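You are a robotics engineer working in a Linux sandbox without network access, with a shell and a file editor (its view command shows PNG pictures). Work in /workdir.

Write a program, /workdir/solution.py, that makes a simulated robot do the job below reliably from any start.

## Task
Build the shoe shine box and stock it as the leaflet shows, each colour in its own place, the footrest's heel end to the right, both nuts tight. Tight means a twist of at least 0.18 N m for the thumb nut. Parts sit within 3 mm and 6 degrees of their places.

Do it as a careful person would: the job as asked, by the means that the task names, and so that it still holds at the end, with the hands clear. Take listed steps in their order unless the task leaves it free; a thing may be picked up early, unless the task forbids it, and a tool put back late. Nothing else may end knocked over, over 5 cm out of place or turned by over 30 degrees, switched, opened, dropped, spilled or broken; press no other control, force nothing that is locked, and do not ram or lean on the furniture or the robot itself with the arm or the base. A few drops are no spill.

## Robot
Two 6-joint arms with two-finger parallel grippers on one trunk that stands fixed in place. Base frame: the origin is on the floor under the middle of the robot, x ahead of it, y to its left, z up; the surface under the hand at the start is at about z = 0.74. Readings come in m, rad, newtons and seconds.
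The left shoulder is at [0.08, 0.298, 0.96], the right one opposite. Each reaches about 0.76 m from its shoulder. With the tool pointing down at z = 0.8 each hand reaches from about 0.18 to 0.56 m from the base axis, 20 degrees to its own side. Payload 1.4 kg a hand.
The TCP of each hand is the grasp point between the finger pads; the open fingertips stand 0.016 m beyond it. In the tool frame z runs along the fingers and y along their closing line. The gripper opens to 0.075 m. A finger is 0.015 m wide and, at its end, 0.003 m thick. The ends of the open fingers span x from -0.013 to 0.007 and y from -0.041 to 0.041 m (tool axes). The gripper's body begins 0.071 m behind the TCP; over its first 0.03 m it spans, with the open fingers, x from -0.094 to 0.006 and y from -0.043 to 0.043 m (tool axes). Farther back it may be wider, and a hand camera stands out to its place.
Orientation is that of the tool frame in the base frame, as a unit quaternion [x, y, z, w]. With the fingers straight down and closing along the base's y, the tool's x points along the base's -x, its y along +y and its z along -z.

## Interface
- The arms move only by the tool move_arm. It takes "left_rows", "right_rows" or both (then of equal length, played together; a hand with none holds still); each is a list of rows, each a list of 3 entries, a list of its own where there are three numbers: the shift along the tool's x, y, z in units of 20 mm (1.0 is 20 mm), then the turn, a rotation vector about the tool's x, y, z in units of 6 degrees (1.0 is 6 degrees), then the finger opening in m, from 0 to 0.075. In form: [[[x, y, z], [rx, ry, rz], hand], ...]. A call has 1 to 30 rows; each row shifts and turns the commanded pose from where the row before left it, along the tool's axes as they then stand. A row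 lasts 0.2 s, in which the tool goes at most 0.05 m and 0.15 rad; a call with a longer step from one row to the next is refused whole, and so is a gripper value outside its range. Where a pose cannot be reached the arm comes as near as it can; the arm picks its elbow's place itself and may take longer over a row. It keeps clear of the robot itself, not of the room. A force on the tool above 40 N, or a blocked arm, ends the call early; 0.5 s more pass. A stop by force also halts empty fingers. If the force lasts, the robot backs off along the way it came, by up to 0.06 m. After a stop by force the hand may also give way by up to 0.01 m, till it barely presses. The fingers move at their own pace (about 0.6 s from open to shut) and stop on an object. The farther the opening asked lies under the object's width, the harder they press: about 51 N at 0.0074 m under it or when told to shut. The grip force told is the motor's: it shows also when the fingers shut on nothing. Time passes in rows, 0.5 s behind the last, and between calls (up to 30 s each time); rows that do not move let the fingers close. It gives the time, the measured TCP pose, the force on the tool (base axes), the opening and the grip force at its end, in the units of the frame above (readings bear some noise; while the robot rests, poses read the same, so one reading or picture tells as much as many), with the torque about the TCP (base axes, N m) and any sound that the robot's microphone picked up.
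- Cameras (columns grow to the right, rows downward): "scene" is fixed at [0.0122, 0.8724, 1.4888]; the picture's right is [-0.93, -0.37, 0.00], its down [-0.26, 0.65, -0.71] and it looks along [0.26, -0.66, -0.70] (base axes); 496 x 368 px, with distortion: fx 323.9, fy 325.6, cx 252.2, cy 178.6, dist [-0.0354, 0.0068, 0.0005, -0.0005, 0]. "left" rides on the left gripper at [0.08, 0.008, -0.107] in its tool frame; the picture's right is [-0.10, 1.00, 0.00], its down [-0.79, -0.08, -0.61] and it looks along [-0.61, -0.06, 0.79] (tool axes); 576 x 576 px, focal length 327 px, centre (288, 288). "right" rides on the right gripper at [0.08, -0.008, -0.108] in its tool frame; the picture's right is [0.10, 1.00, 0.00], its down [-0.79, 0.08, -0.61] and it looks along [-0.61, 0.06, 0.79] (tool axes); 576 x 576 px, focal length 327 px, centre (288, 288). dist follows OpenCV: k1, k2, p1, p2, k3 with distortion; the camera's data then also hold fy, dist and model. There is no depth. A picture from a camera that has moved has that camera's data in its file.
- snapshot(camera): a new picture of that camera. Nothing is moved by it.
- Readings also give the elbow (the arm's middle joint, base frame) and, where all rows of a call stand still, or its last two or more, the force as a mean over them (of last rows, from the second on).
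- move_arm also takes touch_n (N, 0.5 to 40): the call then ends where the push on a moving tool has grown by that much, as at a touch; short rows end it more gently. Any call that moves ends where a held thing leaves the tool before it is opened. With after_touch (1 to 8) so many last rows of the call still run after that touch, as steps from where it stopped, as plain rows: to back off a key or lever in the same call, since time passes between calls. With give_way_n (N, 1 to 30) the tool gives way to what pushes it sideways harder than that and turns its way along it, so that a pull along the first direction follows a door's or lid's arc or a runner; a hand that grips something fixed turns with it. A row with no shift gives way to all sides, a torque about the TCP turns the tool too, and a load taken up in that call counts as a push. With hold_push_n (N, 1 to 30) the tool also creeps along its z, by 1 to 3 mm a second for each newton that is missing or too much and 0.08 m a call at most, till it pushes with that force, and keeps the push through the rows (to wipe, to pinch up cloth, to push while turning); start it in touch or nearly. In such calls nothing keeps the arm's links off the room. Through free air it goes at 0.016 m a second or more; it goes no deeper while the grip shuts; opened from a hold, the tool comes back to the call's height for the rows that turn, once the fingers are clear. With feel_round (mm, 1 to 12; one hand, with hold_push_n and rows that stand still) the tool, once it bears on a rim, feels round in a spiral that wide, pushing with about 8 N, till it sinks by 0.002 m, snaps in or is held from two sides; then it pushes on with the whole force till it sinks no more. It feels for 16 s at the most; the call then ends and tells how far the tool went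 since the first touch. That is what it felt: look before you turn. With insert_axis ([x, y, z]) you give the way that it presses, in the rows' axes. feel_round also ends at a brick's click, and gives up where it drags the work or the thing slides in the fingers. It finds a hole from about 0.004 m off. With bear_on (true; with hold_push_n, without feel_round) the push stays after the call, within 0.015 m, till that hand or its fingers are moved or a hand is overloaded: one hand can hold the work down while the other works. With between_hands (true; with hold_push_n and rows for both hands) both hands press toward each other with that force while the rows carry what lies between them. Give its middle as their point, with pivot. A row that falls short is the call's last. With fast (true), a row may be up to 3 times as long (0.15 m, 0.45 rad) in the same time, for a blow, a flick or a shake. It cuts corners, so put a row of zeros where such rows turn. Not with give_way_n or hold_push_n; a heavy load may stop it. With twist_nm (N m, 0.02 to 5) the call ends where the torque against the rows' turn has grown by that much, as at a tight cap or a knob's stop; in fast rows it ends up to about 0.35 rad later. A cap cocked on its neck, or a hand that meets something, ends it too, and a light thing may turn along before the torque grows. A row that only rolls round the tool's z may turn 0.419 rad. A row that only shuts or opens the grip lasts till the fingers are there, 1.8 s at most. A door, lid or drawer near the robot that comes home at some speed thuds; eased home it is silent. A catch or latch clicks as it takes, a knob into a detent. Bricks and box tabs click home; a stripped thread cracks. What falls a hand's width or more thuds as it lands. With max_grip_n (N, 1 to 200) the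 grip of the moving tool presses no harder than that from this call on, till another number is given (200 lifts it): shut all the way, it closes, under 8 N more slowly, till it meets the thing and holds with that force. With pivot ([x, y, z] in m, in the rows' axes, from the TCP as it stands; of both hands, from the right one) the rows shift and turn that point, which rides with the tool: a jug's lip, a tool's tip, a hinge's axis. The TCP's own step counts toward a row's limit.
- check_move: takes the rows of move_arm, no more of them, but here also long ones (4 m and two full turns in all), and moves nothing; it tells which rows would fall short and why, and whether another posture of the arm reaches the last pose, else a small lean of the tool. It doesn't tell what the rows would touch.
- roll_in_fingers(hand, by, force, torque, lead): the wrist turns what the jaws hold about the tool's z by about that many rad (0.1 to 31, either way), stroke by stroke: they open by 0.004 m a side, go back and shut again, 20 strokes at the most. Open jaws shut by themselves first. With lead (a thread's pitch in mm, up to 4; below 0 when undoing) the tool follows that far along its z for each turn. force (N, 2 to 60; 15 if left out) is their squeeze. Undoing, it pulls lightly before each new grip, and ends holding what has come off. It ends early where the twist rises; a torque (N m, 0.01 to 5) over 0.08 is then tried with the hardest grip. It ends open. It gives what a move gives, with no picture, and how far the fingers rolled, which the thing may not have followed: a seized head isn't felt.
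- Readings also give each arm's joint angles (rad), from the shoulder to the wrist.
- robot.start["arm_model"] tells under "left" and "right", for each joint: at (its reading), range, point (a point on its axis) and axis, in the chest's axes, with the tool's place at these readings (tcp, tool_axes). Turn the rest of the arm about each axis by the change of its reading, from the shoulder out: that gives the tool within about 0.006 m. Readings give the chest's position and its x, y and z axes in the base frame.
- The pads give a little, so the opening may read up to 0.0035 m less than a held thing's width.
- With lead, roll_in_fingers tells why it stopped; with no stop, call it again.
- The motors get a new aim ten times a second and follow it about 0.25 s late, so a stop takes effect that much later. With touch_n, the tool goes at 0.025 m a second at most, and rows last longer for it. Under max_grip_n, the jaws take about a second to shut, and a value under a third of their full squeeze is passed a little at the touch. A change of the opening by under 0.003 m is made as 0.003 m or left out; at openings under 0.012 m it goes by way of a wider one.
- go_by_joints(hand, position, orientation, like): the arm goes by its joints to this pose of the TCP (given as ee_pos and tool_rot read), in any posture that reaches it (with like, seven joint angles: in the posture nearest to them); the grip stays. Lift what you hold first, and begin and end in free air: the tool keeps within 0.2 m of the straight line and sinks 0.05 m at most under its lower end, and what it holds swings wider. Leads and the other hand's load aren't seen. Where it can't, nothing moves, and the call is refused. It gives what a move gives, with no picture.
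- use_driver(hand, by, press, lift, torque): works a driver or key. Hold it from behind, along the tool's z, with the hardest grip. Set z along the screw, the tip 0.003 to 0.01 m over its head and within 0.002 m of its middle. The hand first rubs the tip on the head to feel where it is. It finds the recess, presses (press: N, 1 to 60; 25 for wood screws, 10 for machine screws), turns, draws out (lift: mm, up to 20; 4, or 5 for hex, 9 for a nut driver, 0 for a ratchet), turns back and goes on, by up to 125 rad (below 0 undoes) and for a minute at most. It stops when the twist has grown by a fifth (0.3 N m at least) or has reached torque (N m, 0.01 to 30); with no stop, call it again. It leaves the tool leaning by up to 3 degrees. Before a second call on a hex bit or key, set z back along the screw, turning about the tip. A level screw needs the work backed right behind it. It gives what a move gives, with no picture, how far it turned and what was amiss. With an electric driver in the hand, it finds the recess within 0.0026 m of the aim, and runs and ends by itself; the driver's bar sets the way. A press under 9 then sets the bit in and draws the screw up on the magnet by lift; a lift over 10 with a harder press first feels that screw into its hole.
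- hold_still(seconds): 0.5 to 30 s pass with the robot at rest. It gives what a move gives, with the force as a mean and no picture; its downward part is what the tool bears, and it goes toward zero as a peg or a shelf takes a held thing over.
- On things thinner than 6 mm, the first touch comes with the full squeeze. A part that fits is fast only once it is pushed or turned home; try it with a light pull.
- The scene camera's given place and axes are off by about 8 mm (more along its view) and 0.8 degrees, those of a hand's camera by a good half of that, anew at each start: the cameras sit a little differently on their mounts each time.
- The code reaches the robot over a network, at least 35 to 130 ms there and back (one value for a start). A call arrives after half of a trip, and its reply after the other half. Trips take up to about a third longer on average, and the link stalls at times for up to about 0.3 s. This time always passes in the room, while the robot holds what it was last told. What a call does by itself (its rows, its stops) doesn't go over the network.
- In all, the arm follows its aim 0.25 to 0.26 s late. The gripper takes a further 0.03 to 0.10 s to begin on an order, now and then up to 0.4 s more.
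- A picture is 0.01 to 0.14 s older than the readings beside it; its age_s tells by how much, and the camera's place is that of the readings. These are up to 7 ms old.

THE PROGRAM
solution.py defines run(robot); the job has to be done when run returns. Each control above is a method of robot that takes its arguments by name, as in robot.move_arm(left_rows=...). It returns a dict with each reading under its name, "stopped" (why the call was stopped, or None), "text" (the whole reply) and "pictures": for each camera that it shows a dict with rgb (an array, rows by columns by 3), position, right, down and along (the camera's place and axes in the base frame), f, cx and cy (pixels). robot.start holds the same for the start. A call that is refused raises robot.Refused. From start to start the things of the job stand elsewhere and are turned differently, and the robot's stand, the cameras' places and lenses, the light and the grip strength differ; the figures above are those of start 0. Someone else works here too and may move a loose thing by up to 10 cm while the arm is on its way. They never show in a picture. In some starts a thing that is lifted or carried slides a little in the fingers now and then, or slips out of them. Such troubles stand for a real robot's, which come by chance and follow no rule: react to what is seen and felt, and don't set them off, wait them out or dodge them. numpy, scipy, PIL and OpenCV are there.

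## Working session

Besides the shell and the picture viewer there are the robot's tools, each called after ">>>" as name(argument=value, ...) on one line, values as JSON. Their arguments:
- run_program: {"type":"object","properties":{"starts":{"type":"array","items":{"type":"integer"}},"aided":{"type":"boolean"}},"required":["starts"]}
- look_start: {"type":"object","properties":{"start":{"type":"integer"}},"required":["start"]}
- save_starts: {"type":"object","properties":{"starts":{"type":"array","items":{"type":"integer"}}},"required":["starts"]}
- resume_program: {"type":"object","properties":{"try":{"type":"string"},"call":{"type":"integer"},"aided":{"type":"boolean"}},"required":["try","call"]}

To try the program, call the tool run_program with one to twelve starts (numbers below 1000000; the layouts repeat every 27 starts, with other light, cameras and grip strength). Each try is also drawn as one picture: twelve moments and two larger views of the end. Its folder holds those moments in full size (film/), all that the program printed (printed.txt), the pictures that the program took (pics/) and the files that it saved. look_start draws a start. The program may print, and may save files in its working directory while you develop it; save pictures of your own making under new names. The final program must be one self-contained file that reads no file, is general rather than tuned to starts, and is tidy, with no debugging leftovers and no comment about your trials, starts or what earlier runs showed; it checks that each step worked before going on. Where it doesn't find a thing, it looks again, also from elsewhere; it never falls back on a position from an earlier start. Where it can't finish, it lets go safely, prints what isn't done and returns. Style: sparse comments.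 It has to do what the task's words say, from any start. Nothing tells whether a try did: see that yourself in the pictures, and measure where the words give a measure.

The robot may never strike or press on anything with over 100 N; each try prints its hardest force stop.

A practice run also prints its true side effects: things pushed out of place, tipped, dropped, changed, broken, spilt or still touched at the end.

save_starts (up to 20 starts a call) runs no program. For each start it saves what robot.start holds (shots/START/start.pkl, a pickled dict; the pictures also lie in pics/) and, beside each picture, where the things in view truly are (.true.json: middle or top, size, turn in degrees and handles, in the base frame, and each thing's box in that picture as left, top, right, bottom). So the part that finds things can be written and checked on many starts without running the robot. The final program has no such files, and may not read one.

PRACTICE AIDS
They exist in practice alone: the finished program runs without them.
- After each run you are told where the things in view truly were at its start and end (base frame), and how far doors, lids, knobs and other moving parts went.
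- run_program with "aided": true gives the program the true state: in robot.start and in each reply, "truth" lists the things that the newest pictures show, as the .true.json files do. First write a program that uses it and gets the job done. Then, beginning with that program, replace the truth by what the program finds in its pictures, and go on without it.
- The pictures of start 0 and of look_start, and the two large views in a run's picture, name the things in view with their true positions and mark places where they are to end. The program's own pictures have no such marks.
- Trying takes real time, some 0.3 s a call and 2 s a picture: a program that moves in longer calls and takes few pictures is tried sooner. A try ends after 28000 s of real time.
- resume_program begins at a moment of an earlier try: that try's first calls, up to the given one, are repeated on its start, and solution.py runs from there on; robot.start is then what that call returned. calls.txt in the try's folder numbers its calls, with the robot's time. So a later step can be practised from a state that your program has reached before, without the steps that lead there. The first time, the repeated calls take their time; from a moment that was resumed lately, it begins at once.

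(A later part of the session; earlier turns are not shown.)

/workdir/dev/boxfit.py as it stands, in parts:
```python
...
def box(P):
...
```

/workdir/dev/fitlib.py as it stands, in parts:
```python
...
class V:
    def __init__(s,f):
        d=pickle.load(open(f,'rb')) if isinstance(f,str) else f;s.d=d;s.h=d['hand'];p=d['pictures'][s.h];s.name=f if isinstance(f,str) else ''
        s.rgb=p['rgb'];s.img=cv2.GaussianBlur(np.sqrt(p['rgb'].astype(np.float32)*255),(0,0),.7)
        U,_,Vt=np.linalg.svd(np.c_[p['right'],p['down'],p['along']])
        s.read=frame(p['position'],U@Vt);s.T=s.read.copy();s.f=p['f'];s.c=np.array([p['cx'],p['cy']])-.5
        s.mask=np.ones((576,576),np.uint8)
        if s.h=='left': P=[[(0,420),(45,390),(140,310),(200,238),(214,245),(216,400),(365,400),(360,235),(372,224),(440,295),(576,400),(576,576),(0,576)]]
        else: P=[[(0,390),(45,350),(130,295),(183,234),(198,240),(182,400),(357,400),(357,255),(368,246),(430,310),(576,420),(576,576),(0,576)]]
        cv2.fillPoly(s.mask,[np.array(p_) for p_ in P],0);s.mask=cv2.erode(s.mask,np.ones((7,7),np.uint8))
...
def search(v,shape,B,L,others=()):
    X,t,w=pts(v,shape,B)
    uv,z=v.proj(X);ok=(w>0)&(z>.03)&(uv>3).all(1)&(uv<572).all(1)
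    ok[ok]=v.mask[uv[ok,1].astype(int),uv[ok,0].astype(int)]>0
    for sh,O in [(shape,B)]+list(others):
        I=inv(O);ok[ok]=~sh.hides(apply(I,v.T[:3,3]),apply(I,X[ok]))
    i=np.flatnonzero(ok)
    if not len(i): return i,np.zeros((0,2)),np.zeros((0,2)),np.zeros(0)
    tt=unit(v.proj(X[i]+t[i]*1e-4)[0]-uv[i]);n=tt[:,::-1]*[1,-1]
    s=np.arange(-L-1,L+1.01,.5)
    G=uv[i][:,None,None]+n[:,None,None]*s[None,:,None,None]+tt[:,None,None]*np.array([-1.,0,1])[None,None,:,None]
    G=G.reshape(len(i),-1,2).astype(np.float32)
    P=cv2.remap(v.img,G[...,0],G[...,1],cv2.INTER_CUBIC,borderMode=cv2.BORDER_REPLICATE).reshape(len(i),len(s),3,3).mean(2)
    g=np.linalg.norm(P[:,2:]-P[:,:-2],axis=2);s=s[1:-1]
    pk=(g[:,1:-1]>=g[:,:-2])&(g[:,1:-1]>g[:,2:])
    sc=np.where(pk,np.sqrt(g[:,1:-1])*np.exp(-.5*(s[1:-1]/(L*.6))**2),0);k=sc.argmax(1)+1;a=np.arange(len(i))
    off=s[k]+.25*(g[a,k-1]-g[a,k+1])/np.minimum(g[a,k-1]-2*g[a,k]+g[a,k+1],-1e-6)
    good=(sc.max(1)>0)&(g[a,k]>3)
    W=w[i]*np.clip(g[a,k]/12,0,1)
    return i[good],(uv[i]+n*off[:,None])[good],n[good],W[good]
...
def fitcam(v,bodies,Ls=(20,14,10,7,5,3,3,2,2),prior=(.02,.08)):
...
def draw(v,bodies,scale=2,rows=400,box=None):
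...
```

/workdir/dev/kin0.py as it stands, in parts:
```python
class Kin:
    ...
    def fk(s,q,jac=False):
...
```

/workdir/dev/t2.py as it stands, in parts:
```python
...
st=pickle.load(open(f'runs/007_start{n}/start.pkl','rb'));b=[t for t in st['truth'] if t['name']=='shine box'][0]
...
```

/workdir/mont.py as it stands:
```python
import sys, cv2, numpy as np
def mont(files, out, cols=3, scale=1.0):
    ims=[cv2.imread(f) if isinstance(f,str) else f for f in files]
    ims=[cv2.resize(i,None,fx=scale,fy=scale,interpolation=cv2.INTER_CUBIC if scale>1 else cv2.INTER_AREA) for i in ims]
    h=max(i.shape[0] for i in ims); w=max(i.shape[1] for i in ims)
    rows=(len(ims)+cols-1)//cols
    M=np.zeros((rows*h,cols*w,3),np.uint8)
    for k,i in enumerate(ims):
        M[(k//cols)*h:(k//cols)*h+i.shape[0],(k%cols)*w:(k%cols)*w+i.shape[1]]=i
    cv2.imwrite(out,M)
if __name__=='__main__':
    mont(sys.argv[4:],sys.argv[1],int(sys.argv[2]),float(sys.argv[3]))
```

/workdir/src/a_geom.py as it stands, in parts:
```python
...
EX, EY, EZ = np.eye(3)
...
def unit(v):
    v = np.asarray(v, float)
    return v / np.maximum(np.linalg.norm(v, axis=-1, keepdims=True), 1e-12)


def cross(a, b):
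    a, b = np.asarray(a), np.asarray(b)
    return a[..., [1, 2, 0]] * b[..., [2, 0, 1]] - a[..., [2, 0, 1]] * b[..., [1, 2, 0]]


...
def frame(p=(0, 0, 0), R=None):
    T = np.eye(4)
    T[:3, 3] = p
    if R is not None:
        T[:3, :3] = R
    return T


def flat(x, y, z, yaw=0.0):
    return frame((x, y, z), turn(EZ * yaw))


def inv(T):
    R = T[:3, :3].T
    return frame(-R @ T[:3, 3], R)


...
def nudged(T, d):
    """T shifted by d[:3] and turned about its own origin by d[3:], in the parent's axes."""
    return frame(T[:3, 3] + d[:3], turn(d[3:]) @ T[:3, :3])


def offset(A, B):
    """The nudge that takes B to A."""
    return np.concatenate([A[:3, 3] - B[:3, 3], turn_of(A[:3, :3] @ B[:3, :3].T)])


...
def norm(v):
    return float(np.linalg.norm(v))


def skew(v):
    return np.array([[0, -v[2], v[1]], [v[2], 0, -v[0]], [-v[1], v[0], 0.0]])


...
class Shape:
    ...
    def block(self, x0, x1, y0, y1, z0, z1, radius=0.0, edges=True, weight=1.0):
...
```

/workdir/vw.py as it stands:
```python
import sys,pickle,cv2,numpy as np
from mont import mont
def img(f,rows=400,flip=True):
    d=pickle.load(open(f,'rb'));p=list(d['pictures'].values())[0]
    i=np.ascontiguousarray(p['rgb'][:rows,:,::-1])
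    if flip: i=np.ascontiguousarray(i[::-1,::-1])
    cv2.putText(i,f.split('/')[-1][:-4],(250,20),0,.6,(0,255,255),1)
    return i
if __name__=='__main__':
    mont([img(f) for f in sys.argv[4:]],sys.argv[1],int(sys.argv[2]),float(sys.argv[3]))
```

```bash
cd /workdir; cat > dev/t3.py <<'E'
exec(open('/workdir/dev/fitlib.py').read())
from scipy.spatial.transform import Rotation as Rot
exec(open('dev/kin0.py').read())
from scipy.optimize import least_squares
for n in(7,9,12):
  D=pickle.load(open(f'tmp/cal{n}.pkl','rb'));st=pickle.load(open(f'runs/007_start{n}/start.pkl','rb'))
  for h in('left','right'):
    k=Kin(st['arm_model'][h],np.array(st['chest position']));S=[v for (hh,i),v in D.items() if hh==h]
    if len(S)<15: continue
    rows=[];ys=[]
    for T,read,q,q0 in S:
        p,R,J,P,A=k.fk(q,True);c=read[:3,3]
        Jc=np.r_[np.cross(A,c-P).T,A.T]
        coms=[(P[1]+P[2])/2,(P[2]+P[3])/2,P[4],p-R[:,2]*.1-R[:,0]*.044];ms=[1.3,1.,.7,.8];first=[1,2,3,5]
        tau=np.array([sum(m*np.cross(cm-P[j],[0,0,-9.81])@A[j] for cm,m,f in zip(coms,ms,first) if j<=f) for j in range(6)])
        Rr=read[:3,:3];M=np.block([[Rr,0*Rr],[0*Rr,Rr]])
        Bx=np.zeros((6,3));Bx[0,0]=Bx[1,1]=1;Bx[:3,2]=np.cross(EZ,c-[.47,0,0]);Bx[5,2]=1
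        base=np.block([[np.eye(3),-skew(c-P[0])],[np.zeros((3,3)),np.eye(3)]])
        rows.append(dict(off=Jc,sag=(Jc*tau)[:,1:5],bl=Jc*np.sign(q-q0),cam=M,box=Bx,base=base[:,2:5],lin=Jc*(q-q.mean()*0-[0,.5,1.5,1,1.57,0]),bg=(Jc*np.tanh(tau/.1))[:,3:5]));ys.append(offset(T,read))
    W=np.tile([1e3]*3+[150]*3,len(S));y=np.concatenate(ys)
    for keys in(['off','cam','box'],['off','cam','box','bl'],['off','cam','box','bl','sag'],['off','cam','box','bl','sag','base'],['off','cam','box','bl','sag','lin'],['off','cam','box','bl','sag','bg']):
        A=np.vstack([np.hstack([r[k_] for k_ in keys]) for r in rows])
        x=np.linalg.solve((A*W[:,None]).T@(A*W[:,None])+np.eye(A.shape[1])*100,(A*W[:,None]).T@(y*W));e=(y-A@x).reshape(-1,6)
        print(n,h,keys[3:],(e.std(0)*[1e3,1e3,1e3,57,57,57]).round(2))
        if keys[-1] in('sag','lin'):
            i=0;s=''
            for k_ in keys: m=rows[0][k_].shape[1];s+=f' {k_} {(x[i:i+m]*1e3).round(1)}';i+=m
            print('    ',s)
E
python3 dev/t3.py
```

```text
7 left [] [0.67 1.1  0.89 0.09 0.1  0.17]
7 left ['bl'] [0.52 0.39 0.77 0.11 0.11 0.09]
7 left ['bl', 'sag'] [0.48 0.39 0.75 0.12 0.1  0.08]
      off [-15.1   6.5 -15.9  40.8 -53.4 -12.5] cam [-1.1  2.4  4.5 -2.7 12.1 -5.2] box [9.  6.  9.9] bl [-3.1 -1.3  0.4  1.1 -1.1 -1.4] sag [0.3 1.2 9.  5. ]
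7 left ['bl', 'sag', 'base'] [0.24 0.22 0.33 0.06 0.06 0.05]
7 left ['bl', 'sag', 'lin'] [0.41 0.45 0.73 0.09 0.11 0.08]
      off [-16.8   3.  -21.8  34.5 -53.2 -11.1] cam [-1.1  2.3  4.7 -1.7 11.1 -4.3] box [10.1  6.2 11.2] bl [-3.3 -1.3  0.4  0.5 -1.2 -0.9] sag [ 0.3  3.1 14.4 -5.4] lin [ 5.5  0.8 -1.9  5.5 -1.5 -0.8]
7 left ['bl', 'sag', 'bg'] [0.48 0.39 0.75 0.12 0.1  0.08]
9 left [] [0.77 0.85 0.84 0.11 0.08 0.21]
9 left ['bl'] [0.74 0.49 0.77 0.1  0.08 0.12]
9 left ['bl', 'sag'] [0.66 0.52 0.76 0.1  0.08 0.12]
      off [ 0.5  4.4  7.9 33.5  6.9  6.8] cam [  2.2  -4.4  -4.2   3.8   1.9 -11.1] box [ 7.6  0.9 -3.1] bl [-2.5 -1.3 -0.8 -0.5 -1.4 -0.1] sag [ 0.3 -1.5  7.1  1. ]
9 left ['bl', 'sag', 'base'] [0.26 0.27 0.33 0.07 0.06 0.03]
9 left ['bl', 'sag', 'lin'] [0.5  0.55 0.68 0.08 0.1  0.12]
      off [ -1.6  43.6 -14.7  29.7   6.9   6.9] cam [  2.2  -4.5  -3.9   4.3   1.4 -11.2] box [ 8.   1.5 -1.4] bl [-3.  -1.7 -1.5 -1.5 -1.7  0. ] sag [ -3.9   2.5  12.5 -12.3] lin [ 6.1 32.2  3.  10.9 -3.7  0.2]
9 left ['bl', 'sag', 'bg'] [0.63 0.52 0.75 0.1  0.08 0.12]
12 left [] [0.83 0.91 1.08 0.1  0.09 0.19]
12 left ['bl'] [0.63 0.55 0.9  0.11 0.1  0.13]
12 left ['bl', 'sag'] [0.62 0.5  0.87 0.09 0.07 0.13]
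      off [ -1.5   5.2  23.3 -37.9  -1.1 -29.3] cam [ -0.3   0.8  -6.7  -8.3 -13.3   4.7] box [-11.1   0.5   4.6] bl [-2.8 -0.1  1.7  0.9 -1.8 -1.4] sag [ 0.6 -5.7 10.2  0.2]
12 left ['bl', 'sag', 'base'] [0.26 0.25 0.3  0.06 0.07 0.05]
12 left ['bl', 'sag', 'lin'] [0.63 0.49 0.84 0.09 0.08 0.13]
      off [ -1.9   5.8  15.1 -38.8  -1.2 -30.3] cam [ -0.4   0.9  -6.8  -7.9 -12.7   4. ] box [-10.7   0.4   5. ] bl [-2.8 -0.1  1.8  0.8 -1.9 -1.2] sag [ 0.3 -3.9  9.3 -7.5] lin [ 0.9  0.1 -3.5 -1.7 -2.8 -0.7]
12 left ['bl', 'sag', 'bg'] [0.61 0.49 0.88 0.09 0.07 0.13]
```

```bash
cd /workdir; sed -i "s/if keys\[-1\] in('sag','lin'):/if keys[-1] in('base',):/; s/for keys in(.*):/for keys in(['off','cam','box','bl','sag','base'],['off','cam','box','bl','base'],['off','cam','box','sag','base']):/" dev/t3.py; python3 dev/t3.py; cat > dev/t4.py <<'E'
exec(open('/workdir/dev/boxfit.py').read().split("if __name__")[0])
from mont import mont
P,_=pickle.load(open('tmp/boxfit.pkl','rb'));P['H']=P['SH']=40;P['floor']=9.2;sh=box(P)
B=flat(.469,.035,.74,-168*DEG);o=[]
for i in range(6):
    v=V(f'runs/007_start9/cal_right{i}.pkl');v.T=nudged(v.read,np.array([-1.8,-5,-.7,-2.9,.08,1.42])/[1e3,1e3,1e3,57,57,57])
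    print(fitcam(v,[(sh,B)],(22,16,11,7,5,3,2)));o.append(draw(v,[(sh,B)],2,300))
mont(o[:2],'tmp/a.png',1,1)
E
python3 dev/t4.py
```

```text
7 left ['bl', 'sag', 'base'] [0.24 0.22 0.33 0.06 0.06 0.05]
      off [-15.5   5.3 -20.8  47.6 -63.6  -0.6] cam [-0.3  3.3  4.  -2.6  8.4  1.3] box [11.6  6.8  9.3] bl [-3.  -0.8  0.2  0.3 -0.8 -1.3] sag [ 0.6  2.2  6.8 11.1] base [ -2.9   4.6 -11.4]
7 left ['bl', 'base'] [0.3  0.22 0.38 0.06 0.08 0.08]
      off [-15.4   8.8  -9.2  51.2 -63.3  -0.5] cam [-0.2  3.6  3.7 -1.8  8.2  1. ] box [10.8  7.3  9.2] bl [-3.  -0.4  0.3 -0.1 -1.1 -1.4] base [-2.4  7.6 -6.9]
7 left ['sag', 'base'] [0.52 0.92 0.44 0.06 0.07 0.16]
      off [-16.3  -2.2 -17.   50.3 -65.1 -11.5] cam [-1.9  2.9  4.3 -2.6 14.7 -6.8] box [12.5  6.7  9.8] sag [0.6 2.  5.7 5.4] base [-3.   8.2 -8.6]
9 left ['bl', 'sag', 'base'] [0.26 0.27 0.33 0.07 0.06 0.03]
      off [-0.5  5.4 -3.  40.7 -5.2  8.7] cam [  2.   -3.3  -5.    3.8   3.  -12.1] box [ 9.8  2.1 -3.3] bl [-3.  -0.9  0.  -0.3 -1.3 -1.2] sag [ 0.6 -0.1  5.7  6.3] base [ -3.2   6.5 -12.2]
9 left ['bl', 'base'] [0.35 0.29 0.38 0.08 0.07 0.04]
      off [-0.5 10.3 -5.1 43.6 -5.1 10.2] cam [  2.2  -2.8  -5.4   4.3   2.1 -11.1] box [ 9.2  2.5 -3.3] bl [-3.2 -0.3  0.1 -0.8 -1.4 -1.4] base [-3.2  8.3 -9. ]
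9 left ['sag', 'base'] [0.46 0.75 0.42 0.09 0.09 0.15]
      off [-1.  -4.6  3.4 39.5 -5.2  3. ] cam [  1.2  -4.1  -4.2   4.7   6.1 -15.9] box [10.1  1.9 -2.9] sag [ 0.6 -0.6  7.6 -2.7] base [-2.4  9.6 -6. ]
12 left ['bl', 'sag', 'base'] [0.26 0.25 0.3  0.06 0.07 0.05]
      off [ -1.8   5.8   8.1 -35.2 -14.3 -26.6] cam [-0.6  0.8 -6.6 -8.3 -9.9  3. ] box [-8.2  1.4  3.7] bl [-2.6 -0.7 -0.3 -0.  -1.2 -1.4] sag [ 0.7 -2.2  7.4 10.1] base [ -0.7   4.5 -14.1]
12 left ['bl', 'base'] [0.28 0.3  0.36 0.07 0.08 0.06]
      off [ -2.   11.9  -5.1 -32.1 -14.2 -26.5] cam [ -0.6   0.7  -6.6  -7.5 -10.3   3. ] box [-9.1  2.2  3.9] bl [-2.6  0.   0.  -0.  -1.4 -1.5] base [  0.6   7.6 -11. ]
12 left ['sag', 'base'] [0.66 0.67 0.34 0.08 0.08 0.16]
      off [ -2.6   4.6   0.7 -34.7 -15.3 -23.9] cam [  0.    0.   -5.8  -8.1 -12.4   6.1] box [-8.7  1.7  4.5] sag [ 0.5 -0.9  7.3  7.2] base [  0.2   7.  -12.4]
(608, np.float64(0.18267265515087272))
(554, np.float64(0.17105678211876824))
(952, np.float64(0.4049404909245031))
(866, np.float64(0.3925656541957544))
(728, np.float64(0.3431396327585803))
(663, np.float64(0.18723373018669853))
```

View /workdir/tmp/a.png

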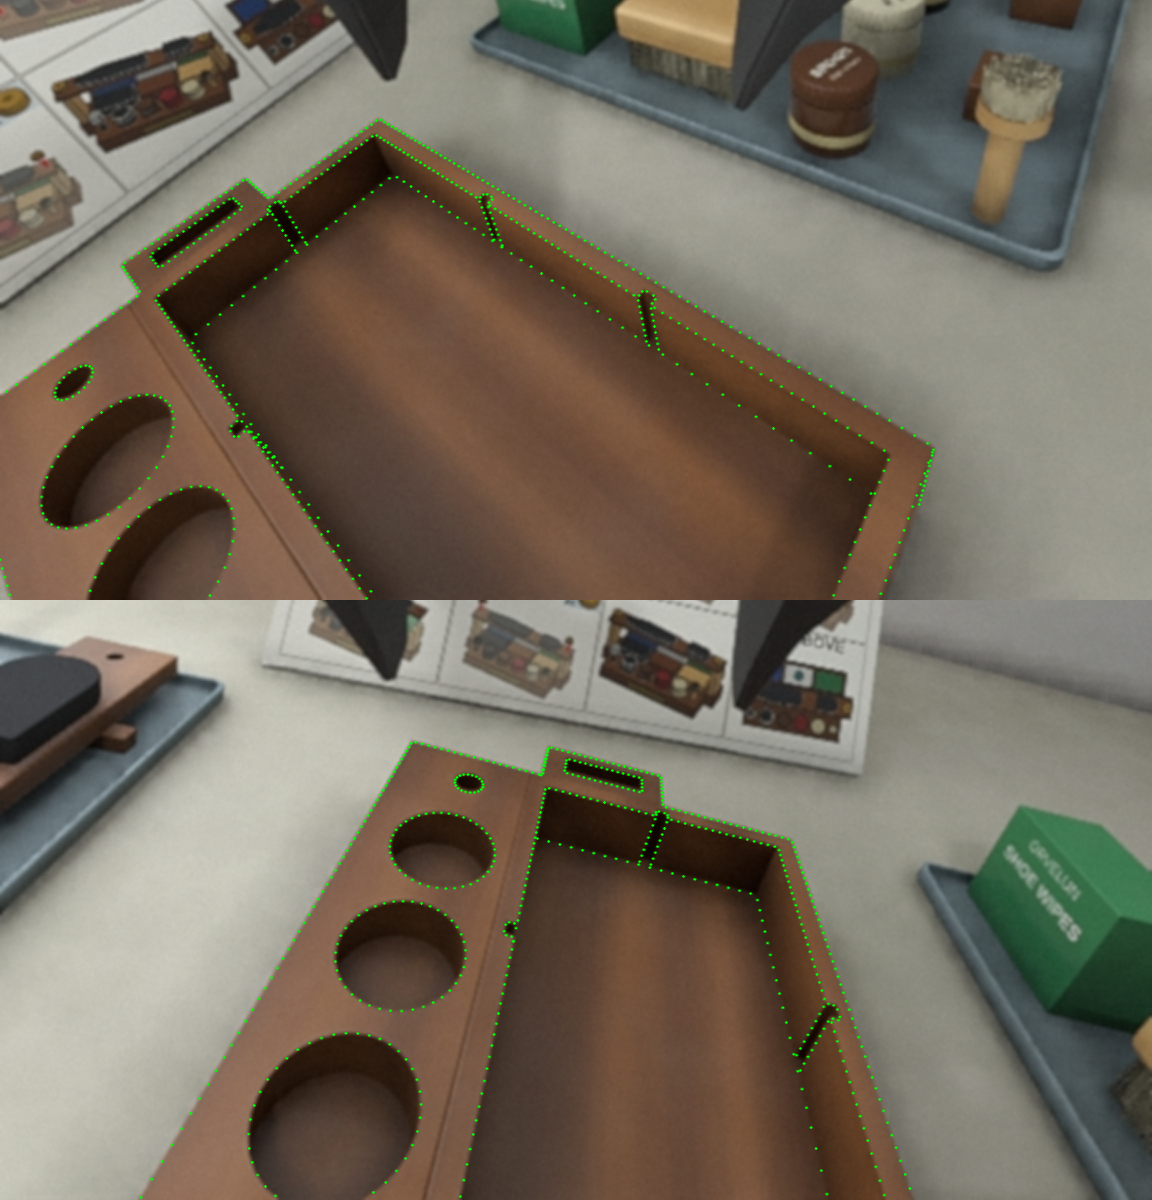

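```bash
cd /workdir; cat > dev/t4.py <<'E'
exec(open('/workdir/dev/boxfit.py').read().split("if __name__")[0])
P,_=pickle.load(open('tmp/boxfit.pkl','rb'));P['H']=P['SH']=40;P['floor']=9.2;sh=box(P)
B=flat(.469,.035,.74,-168*DEG);o=[]
for h,c in(('right',[-1.8,-5,-.7,-2.9,.08,1.42]),('left',[.7,8,-2.6,1.3,2.4,.67])):
  for i in range(2,6):
    v=V(f'runs/007_start9/cal_{h}{i}.pkl');v.T=nudged(v.read,np.array(c)/[1e3,1e3,1e3,57,57,57])
    fitcam(v,[(sh,B)],(22,16,11,7,5,3,2));s=''
    for g in(.5,.75,1,1.5,2.2):
        v.img=cv2.GaussianBlur((v.rgb.astype(np.float32)/128)**g*128/g,(0,0),.7)
        n,e=fitcam(v,[(sh,B)],(3,2,2),(1,1));s+=f' | {g} {n} {e:.2f} z {v.T[2,3]*1e3:.1f}'
    print(h,s)
E
python3 dev/t4.py
```

```text
right  | 0.5 953 0.40 z 1027.9 | 0.75 952 0.32 z 1027.8 | 1 955 0.25 z 1027.7 | 1.5 945 0.17 z 1027.6 | 2.2 846 0.13 z 1027.4
right  | 0.5 865 0.39 z 1101.6 | 0.75 866 0.35 z 1101.6 | 1 857 0.28 z 1101.7 | 1.5 851 0.19 z 1101.4 | 2.2 781 0.12 z 1101.0
right  | 0.5 729 0.35 z 1019.4 | 0.75 731 0.29 z 1019.3 | 1 732 0.23 z 1019.2 | 1.5 722 0.17 z 1019.0 | 2.2 635 0.11 z 1018.9
right  | 0.5 663 0.19 z 1065.7 | 0.75 664 0.17 z 1065.8 | 1 659 0.16 z 1065.7 | 1.5 634 0.13 z 1065.6 | 2.2 592 0.09 z 1065.3
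left  | 0.5 937 0.15 z 1046.9 | 0.75 933 0.13 z 1046.8 | 1 930 0.12 z 1046.8 | 1.5 927 0.10 z 1046.8 | 2.2 891 0.09 z 1046.7
left  | 0.5 926 0.17 z 1086.3 | 0.75 925 0.15 z 1086.3 | 1 923 0.13 z 1086.2 | 1.5 916 0.10 z 1086.2 | 2.2 887 0.09 z 1086.1
left  | 0.5 824 0.10 z 1022.4 | 0.75 824 0.09 z 1022.4 | 1 822 0.08 z 1022.3 | 1.5 811 0.07 z 1022.3 | 2.2 745 0.07 z 1022.3
left  | 0.5 742 0.18 z 959.4 | 0.75 744 0.14 z 959.4 | 1 743 0.13 z 959.4 | 1.5 742 0.11 z 959.3 | 2.2 650 0.09 z 959.3
```

```bash
cd /workdir; python3 - <<'E'
s=open('dev/fitlib.py').read()
s=s.replace("np.sqrt(p['rgb'].astype(np.float32)*255)","(p['rgb'].astype(np.float32)/255)**2.2")
s=s.replace("g=np.linalg.norm(P[:,2:]-P[:,:-2],axis=2);s=s[1:-1]","g=np.linalg.norm(P[:,2:]-P[:,:-2],axis=2);rel=116/(P[:,1:-1].mean(2)+.004)**.55;s=s[1:-1]")
s=s.replace("np.sqrt(g[:,1:-1])*np.exp","np.sqrt((g*rel)[:,1:-1])*np.exp").replace("(g[a,k]>3)","((g*rel)[a,k]>3)").replace("np.clip(g[a,k]/12,0,1)","np.clip((g*rel)[a,k]/12,0,1)").replace("-1e-6)","-1e-9)")
open('dev/fitlib.py','w').write(s)
E
export OMP_NUM_THREADS=1 OPENBLAS_NUM_THREADS=1; python3 dev/boxfit.py | grep "'L'"; sed -i "s/P\['H'\]=P\['SH'\]=40;P\['floor'\]=9.2;/P['floor']-=P['H']-40;P['H']=P['SH']=40;/" dev/t2.py;  (python3 dev/t2.py 7 & python3 dev/t2.py 9; wait; python3 dev/t2.py 12)
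cat > dev/t3.py <<'E'
exec(open('/workdir/dev/fitlib.py').read())
from scipy.spatial.transform import Rotation as Rot
exec(open('dev/kin0.py').read())
for n in(7,9,12):
  D=pickle.load(open(f'tmp/cal{n}.pkl','rb'));st=pickle.load(open(f'runs/007_start{n}/start.pkl','rb'))
  for h in('left','right'):
    k=Kin(st['arm_model'][h],np.array(st['chest position']));S=[v for (hh,i),v in D.items() if hh==h]
    if len(S)<15: continue
    rows=[];ys=[]
    for T,read,q,q0 in S:
        p,R,J,P,A=k.fk(q,True);c=read[:3,3]
        Jc=np.r_[np.cross(A,c-P).T,A.T]
        coms=[(P[1]+P[2])/2,(P[2]+P[3])/2,P[4],p-R[:,2]*.1-R[:,0]*.044];ms=[1.3,1.,.7,.8];first=[1,2,3,5]
        tau=np.array([sum(m*np.cross(cm-P[j],[0,0,-9.81])@A[j] for cm,m,f in zip(coms,ms,first) if j<=f) for j in range(6)])
        Rr=read[:3,:3];M=np.block([[Rr,0*Rr],[0*Rr,Rr]])
        base=np.block([[np.eye(3),-skew(c-P[0])],[np.zeros((3,3)),np.eye(3)]])
        rad=np.cross(A[1],EZ);tw=lambda a,o:np.r_[np.cross(a,c-o),a];tr=lambda a:np.r_[unit(a),0,0,0]
        rows.append(dict(off=Jc,sag=(Jc*tau)[:,1:5],bl=Jc*np.sign(q-q0),cam=M,xyz=base[:,:3],tilt=base[:,3:5],twist=np.c_[tw(rad,P[1]),tr(A[1]),tw(np.cross(A[3],A[4]),P[4])],
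           len=np.c_[tr(P[2]-P[1]),tr(P[3]-P[2]),tr(np.cross(A[3],A[4])),tr(rad)],ecc=np.c_[Jc*np.sin(q),Jc*np.cos(q)]));ys.append(offset(T,read))
    W=np.tile([3e3]*3+[1000]*3,len(S));y=np.concatenate(ys);b=['off','cam','bl','sag','xyz']
    for keys in(b,b+['tilt'],b+['twist'],b+['len'],b+['ecc'],b+['tilt','twist','len']):
        A=np.vstack([np.hstack([r[k_] for k_ in keys]) for r in rows])
        x=np.linalg.solve((A*W[:,None]).T@(A*W[:,None])+np.eye(A.shape[1])*1000,(A*W[:,None]).T@(y*W));e=(y-A@x).reshape(-1,6)
        print(n,h,keys[5:],(e.std(0)*[1e3,1e3,1e3,57,57,57]).round(2))
        if len(keys)==8:
            i=0;s=''
            for k_ in keys: m=rows[0][k_].shape[1];s+=f' {k_} {(x[i:i+m]*1e3).round(1)}';i+=m
            print('    ',s)
E
python3 dev/t3.py
```

```text
{'L': 139.97, 'S': 166.0, 'D': 96.86, 'H': 41.03, 'wx': 131.14, 'yb': 88.04, 'yf': -28.05, 'seam': -36.0, 'floor': 10.14, 'gy': 29.95, 'gw': 2.95, 'gx': 44.55, 'gd': 135.14, 'gb': 92.04, 'gf': -32.08, 'sy': 30.8, 'sc': -0.06, 's0': 146.89, 's1': 159.55, 'sw': 20.35, 'SH': 41.06, 'jy': -63.16, 'j1': 25.03, 'j2': 75.11, 'jr': 20.86, 'dx': 119.17, 'dr': 6.66, 'dy': -63.15, 'jz': 20.0} 0.09718618541955469 327.0000000049051 [287.5 287.5]
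9 left 27 [ 0.8637  8.0113 -2.8263  1.3192  2.451   0.6672] [2.9671 2.5065 2.001  0.4395 0.5389 0.2259]
9 right 28 [ 2.6701 -4.3762  1.4145 -2.8211 -0.2221  1.3346] [2.9654 2.0511 2.1826 0.3145 0.3165 0.2409]
7 left 28 [ 6.5252  6.5539 -0.7557 -0.7339  3.5038  0.3253] [3.3385 3.0176 3.4204 1.0626 0.3806 0.4003]
7 right 24 [-11.5526  -2.9671   6.3185  -0.2803  -3.5168   2.5194] [6.2428 4.1079 2.9963 0.3521 0.8616 0.2833]
12 left 28 [-6.7472  1.3539  0.8548 -0.8965 -1.8985 -1.8907] [3.3346 2.456  1.2796 0.2652 0.6238 0.1691]
12 right 26 [ 4.215  -4.9858 -0.2428 -2.2796 -0.5533  3.3287] [4.2397 5.2548 1.5074 0.9522 0.726  0.3275]
7 left [] [0.37 0.45 0.9  0.1  0.07 0.07]
7 left ['tilt'] [0.26 0.26 0.33 0.05 0.05 0.04]
7 left ['twist'] [0.23 0.31 0.89 0.09 0.07 0.06]
7 left ['len'] [0.36 0.43 0.89 0.09 0.07 0.07]
7 left ['ecc'] [0.39 0.4  0.86 0.08 0.07 0.07]
7 left ['tilt', 'twist', 'len'] [0.19 0.23 0.31 0.04 0.04 0.04]
      off [-24.1  11.1  -4.3  50.9 -63.1  -0.4] cam [-0.2  3.2  4.4 -2.1  8.1  1.7] bl [-2.8 -0.7  0.1 -0.3 -0.9 -1.3] sag [ 0.7 -1.1  5.4 17.3] xyz [ 9.7  2.7 -5.4] tilt [  1.6 -16.7] twist [-1.6  0.1 -0.6] len [-0.7  0.  -2.7  0.5]
7 right [] [0.33 0.37 0.71 0.09 0.05 0.06]
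7 right ['tilt'] [0.32 0.28 0.28 0.04 0.05 0.04]
7 right ['twist'] [0.3  0.33 0.69 0.08 0.05 0.05]
7 right ['len'] [0.33 0.36 0.69 0.09 0.06 0.06]
7 right ['ecc'] [0.32 0.34 0.7  0.08 0.05 0.05]
7 right ['tilt', 'twist', 'len'] [0.28 0.29 0.27 0.04 0.05 0.04]
      off [  2.1  10.3 -11.4 -52.7  10.4 -21.4] cam [ -5.4   1.1 -12.9  -3.3  14.7 -26.8] bl [-2.7 -0.6 -0.5 -0.8 -1.2 -1.1] sag [ 0.4  1.1  3.6 19.8] xyz [-12.1   1.4  -0.2] tilt [ -1.  -14.5] twist [2.8 1.  2.8] len [ 0.   0.   1.1 -0.6]
9 left [] [0.56 0.58 0.83 0.08 0.06 0.1 ]
9 left ['tilt'] [0.29 0.32 0.35 0.06 0.05 0.03]
9 left ['twist'] [0.32 0.34 0.8  0.09 0.06 0.03]
9 left ['len'] [0.42 0.6  0.8  0.08 0.06 0.1 ]
9 left ['ecc'] [0.52 0.59 0.76 0.08 0.06 0.08]
9 left ['tilt', 'twist', 'len'] [0.26 0.3  0.34 0.06 0.05 0.03]
      off [ 3.3  6.8  4.8 40.5 -6.2  9.5] cam [  2.   -3.7  -4.2   4.1   3.9 -12.6] bl [-2.9 -1.2 -0.7 -0.5 -1.5 -1.1] sag [ 0.6 -1.4  5.5  9.9] xyz [10.6  3.8 -4.4] tilt [  5.7 -12.6] twist [1.  0.  1.2] len [-0.2  0.1 -2.   0.6]
9 right [] [0.52 0.49 0.63 0.08 0.07 0.08]
9 right ['tilt'] [0.47 0.48 0.48 0.06 0.07 0.08]
9 right ['twist'] [0.49 0.46 0.63 0.08 0.07 0.08]
9 right ['len'] [0.5  0.49 0.63 0.08 0.07 0.08]
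9 right ['ecc'] [0.47 0.44 0.61 0.08 0.06 0.08]
9 right ['tilt', 'twist', 'len'] [0.47 0.46 0.48 0.06 0.07 0.08]
      off [  1.2  11.2  15.2  15.5  24.7 -27.7] cam [-4.2  0.5 -2.5  3.7  7.  -6.3] bl [-2.2 -1.  -0.1 -0.7 -1.2 -1. ] sag [ 0.6 -3.5  7.9 12.7] xyz [1.7 5.6 0. ] tilt [ 3.1 -9.6] twist [-1.7 -1.8 -2.2] len [ 0.3  0.7  0.4 -1.1]
12 left [] [0.58 0.54 0.93 0.08 0.06 0.13]
12 left ['tilt'] [0.28 0.26 0.36 0.05 0.06 0.05]
12 left ['twist'] [0.37 0.28 0.87 0.09 0.06 0.05]
12 left ['len'] [0.6  0.54 0.85 0.08 0.06 0.13]
12 left ['ecc'] [0.61 0.43 0.86 0.08 0.06 0.11]
12 left ['tilt', 'twist', 'len'] [0.28 0.23 0.32 0.05 0.06 0.04]
      off [ -4.2   9.1  15.9 -32.2 -16.7 -19.7] cam [  0.2   0.9  -6.6  -7.9 -13.5   8.1] bl [-2.7 -0.6  0.1 -0.1 -1.1 -1.4] sag [ 0.7 -4.3  7.9 13.8] xyz [-9.3 -1.2 -3.8] tilt [  1.4 -15.2] twist [ 4.4  1.8 -1.8] len [-0.2 -0.6 -2.5  0.9]
12 right [] [1.63 0.8  0.66 0.15 0.1  0.15]
12 right ['tilt'] [1.55 0.53 0.28 0.06 0.05 0.06]
12 right ['twist'] [1.57 0.57 0.67 0.14 0.09 0.08]
12 right ['len'] [1.59 0.77 0.7  0.15 0.09 0.15]
12 right ['ecc'] [1.51 0.71 0.72 0.13 0.09 0.14]
12 right ['tilt', 'twist', 'len'] [1.52 0.47 0.22 0.06 0.04 0.06]
      off [  3.8  15.  -31.8  18.4   0.3 -43.8] cam [ -4.   -1.5   2.4  -3.2   5.2 -21.7] bl [-3.3 -1.2 -1.1 -0.5 -1.3 -1.4] sag [ 0.6  4.5  3.9 18.5] xyz [ 1.6 -0.8 -7.6] tilt [  1.4 -24.8] twist [-3.6 -0.8 -1.8] len [ 0.7 -0.3  5.3  3.2]<string>:38: RuntimeWarning: invalid value encountered in power
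```

```bash
cd /workdir; python3 vw.py tmp/a.png 5 0.66 runs/007_start9/ov_left{0,1,2,3,4}.pkl runs/007_start9/ov_right{4,3,2,1,0}.pkl  runs/007_start12/ov_left{0,1,2,3,4}.pkl runs/007_start12/ov_right{4,3,2,1,0}.pkl; python3 - <<'E'
exec(open('dev/fitlib.py').read())
for n in [0,1,2,3]:
  s=pickle.load(open(f'shots/{n}/start.pkl','rb'))
  for h in ['left','right']:
    m=s['arm_model'][h];T=frame(np.array(m['tcp'])+s['chest position'],np.array(m['tool_axes']).T);c=s['pictures'][h]
    print(h,(inv(T)@frame(c['position'],np.c_[c['right'],c['down'],c['along']]))[:3].ravel(),(np.array(m['at'])-s[h+'_joint angles'])*1e3)
E
```

```text
left [-0.0954 -0.786  -0.6109  0.0797  0.9954 -0.0747 -0.0593  0.0081  0.001  -0.6138  0.7895 -0.1071] [-0.73 -0.43  0.   -0.04 -0.65  0.85  0.05]
right [ 0.0994 -0.7856 -0.6108  0.08    0.995   0.0794  0.0597 -0.0077  0.0016 -0.6136  0.7896 -0.1067] [ 0.66 -0.11  0.   -0.55 -0.32 -0.59  1.32]
left [-0.0974 -0.7874 -0.6087  0.0792  0.9952 -0.0768 -0.0598  0.0077  0.0003 -0.6117  0.7911 -0.1073] [ 0.   -0.59  0.    0.26  0.09 -0.09  0.04]
right [ 0.0979 -0.7873 -0.6089  0.0798  0.9953  0.0776  0.0597 -0.0079  0.0003 -0.6117  0.7911 -0.1071] [-0.22 -0.32  0.   -0.56 -0.01 -0.24  0.71]
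left [-0.0952 -0.7883 -0.6079  0.0791  0.9955 -0.0766 -0.0564  0.0081 -0.002  -0.6105  0.792  -0.1076] [-0.28  0.55  0.    1.28 -0.15  0.56  0.34]
right [ 0.0999 -0.7879 -0.6075  0.0801  0.995   0.0778  0.0627 -0.0077 -0.0021 -0.6109  0.7918 -0.107 ] [-0.16  1.32  0.   -0.74 -0.84 -0.59 -0.53]
left [-0.0981 -0.7862 -0.6102  0.0794  0.9952 -0.0768 -0.061   0.0079  0.0012 -0.6132  0.79   -0.1074] [-0.61 -0.11  0.   -0.44 -0.41 -0.32 -1.12]
right [ 0.0972 -0.7864 -0.61    0.0803  0.9953  0.0776  0.0585 -0.0079  0.0014 -0.6128  0.7903 -0.1069] [ 0.61 -0.44  0.    0.42 -0.22 -0.1  -0.52]
```

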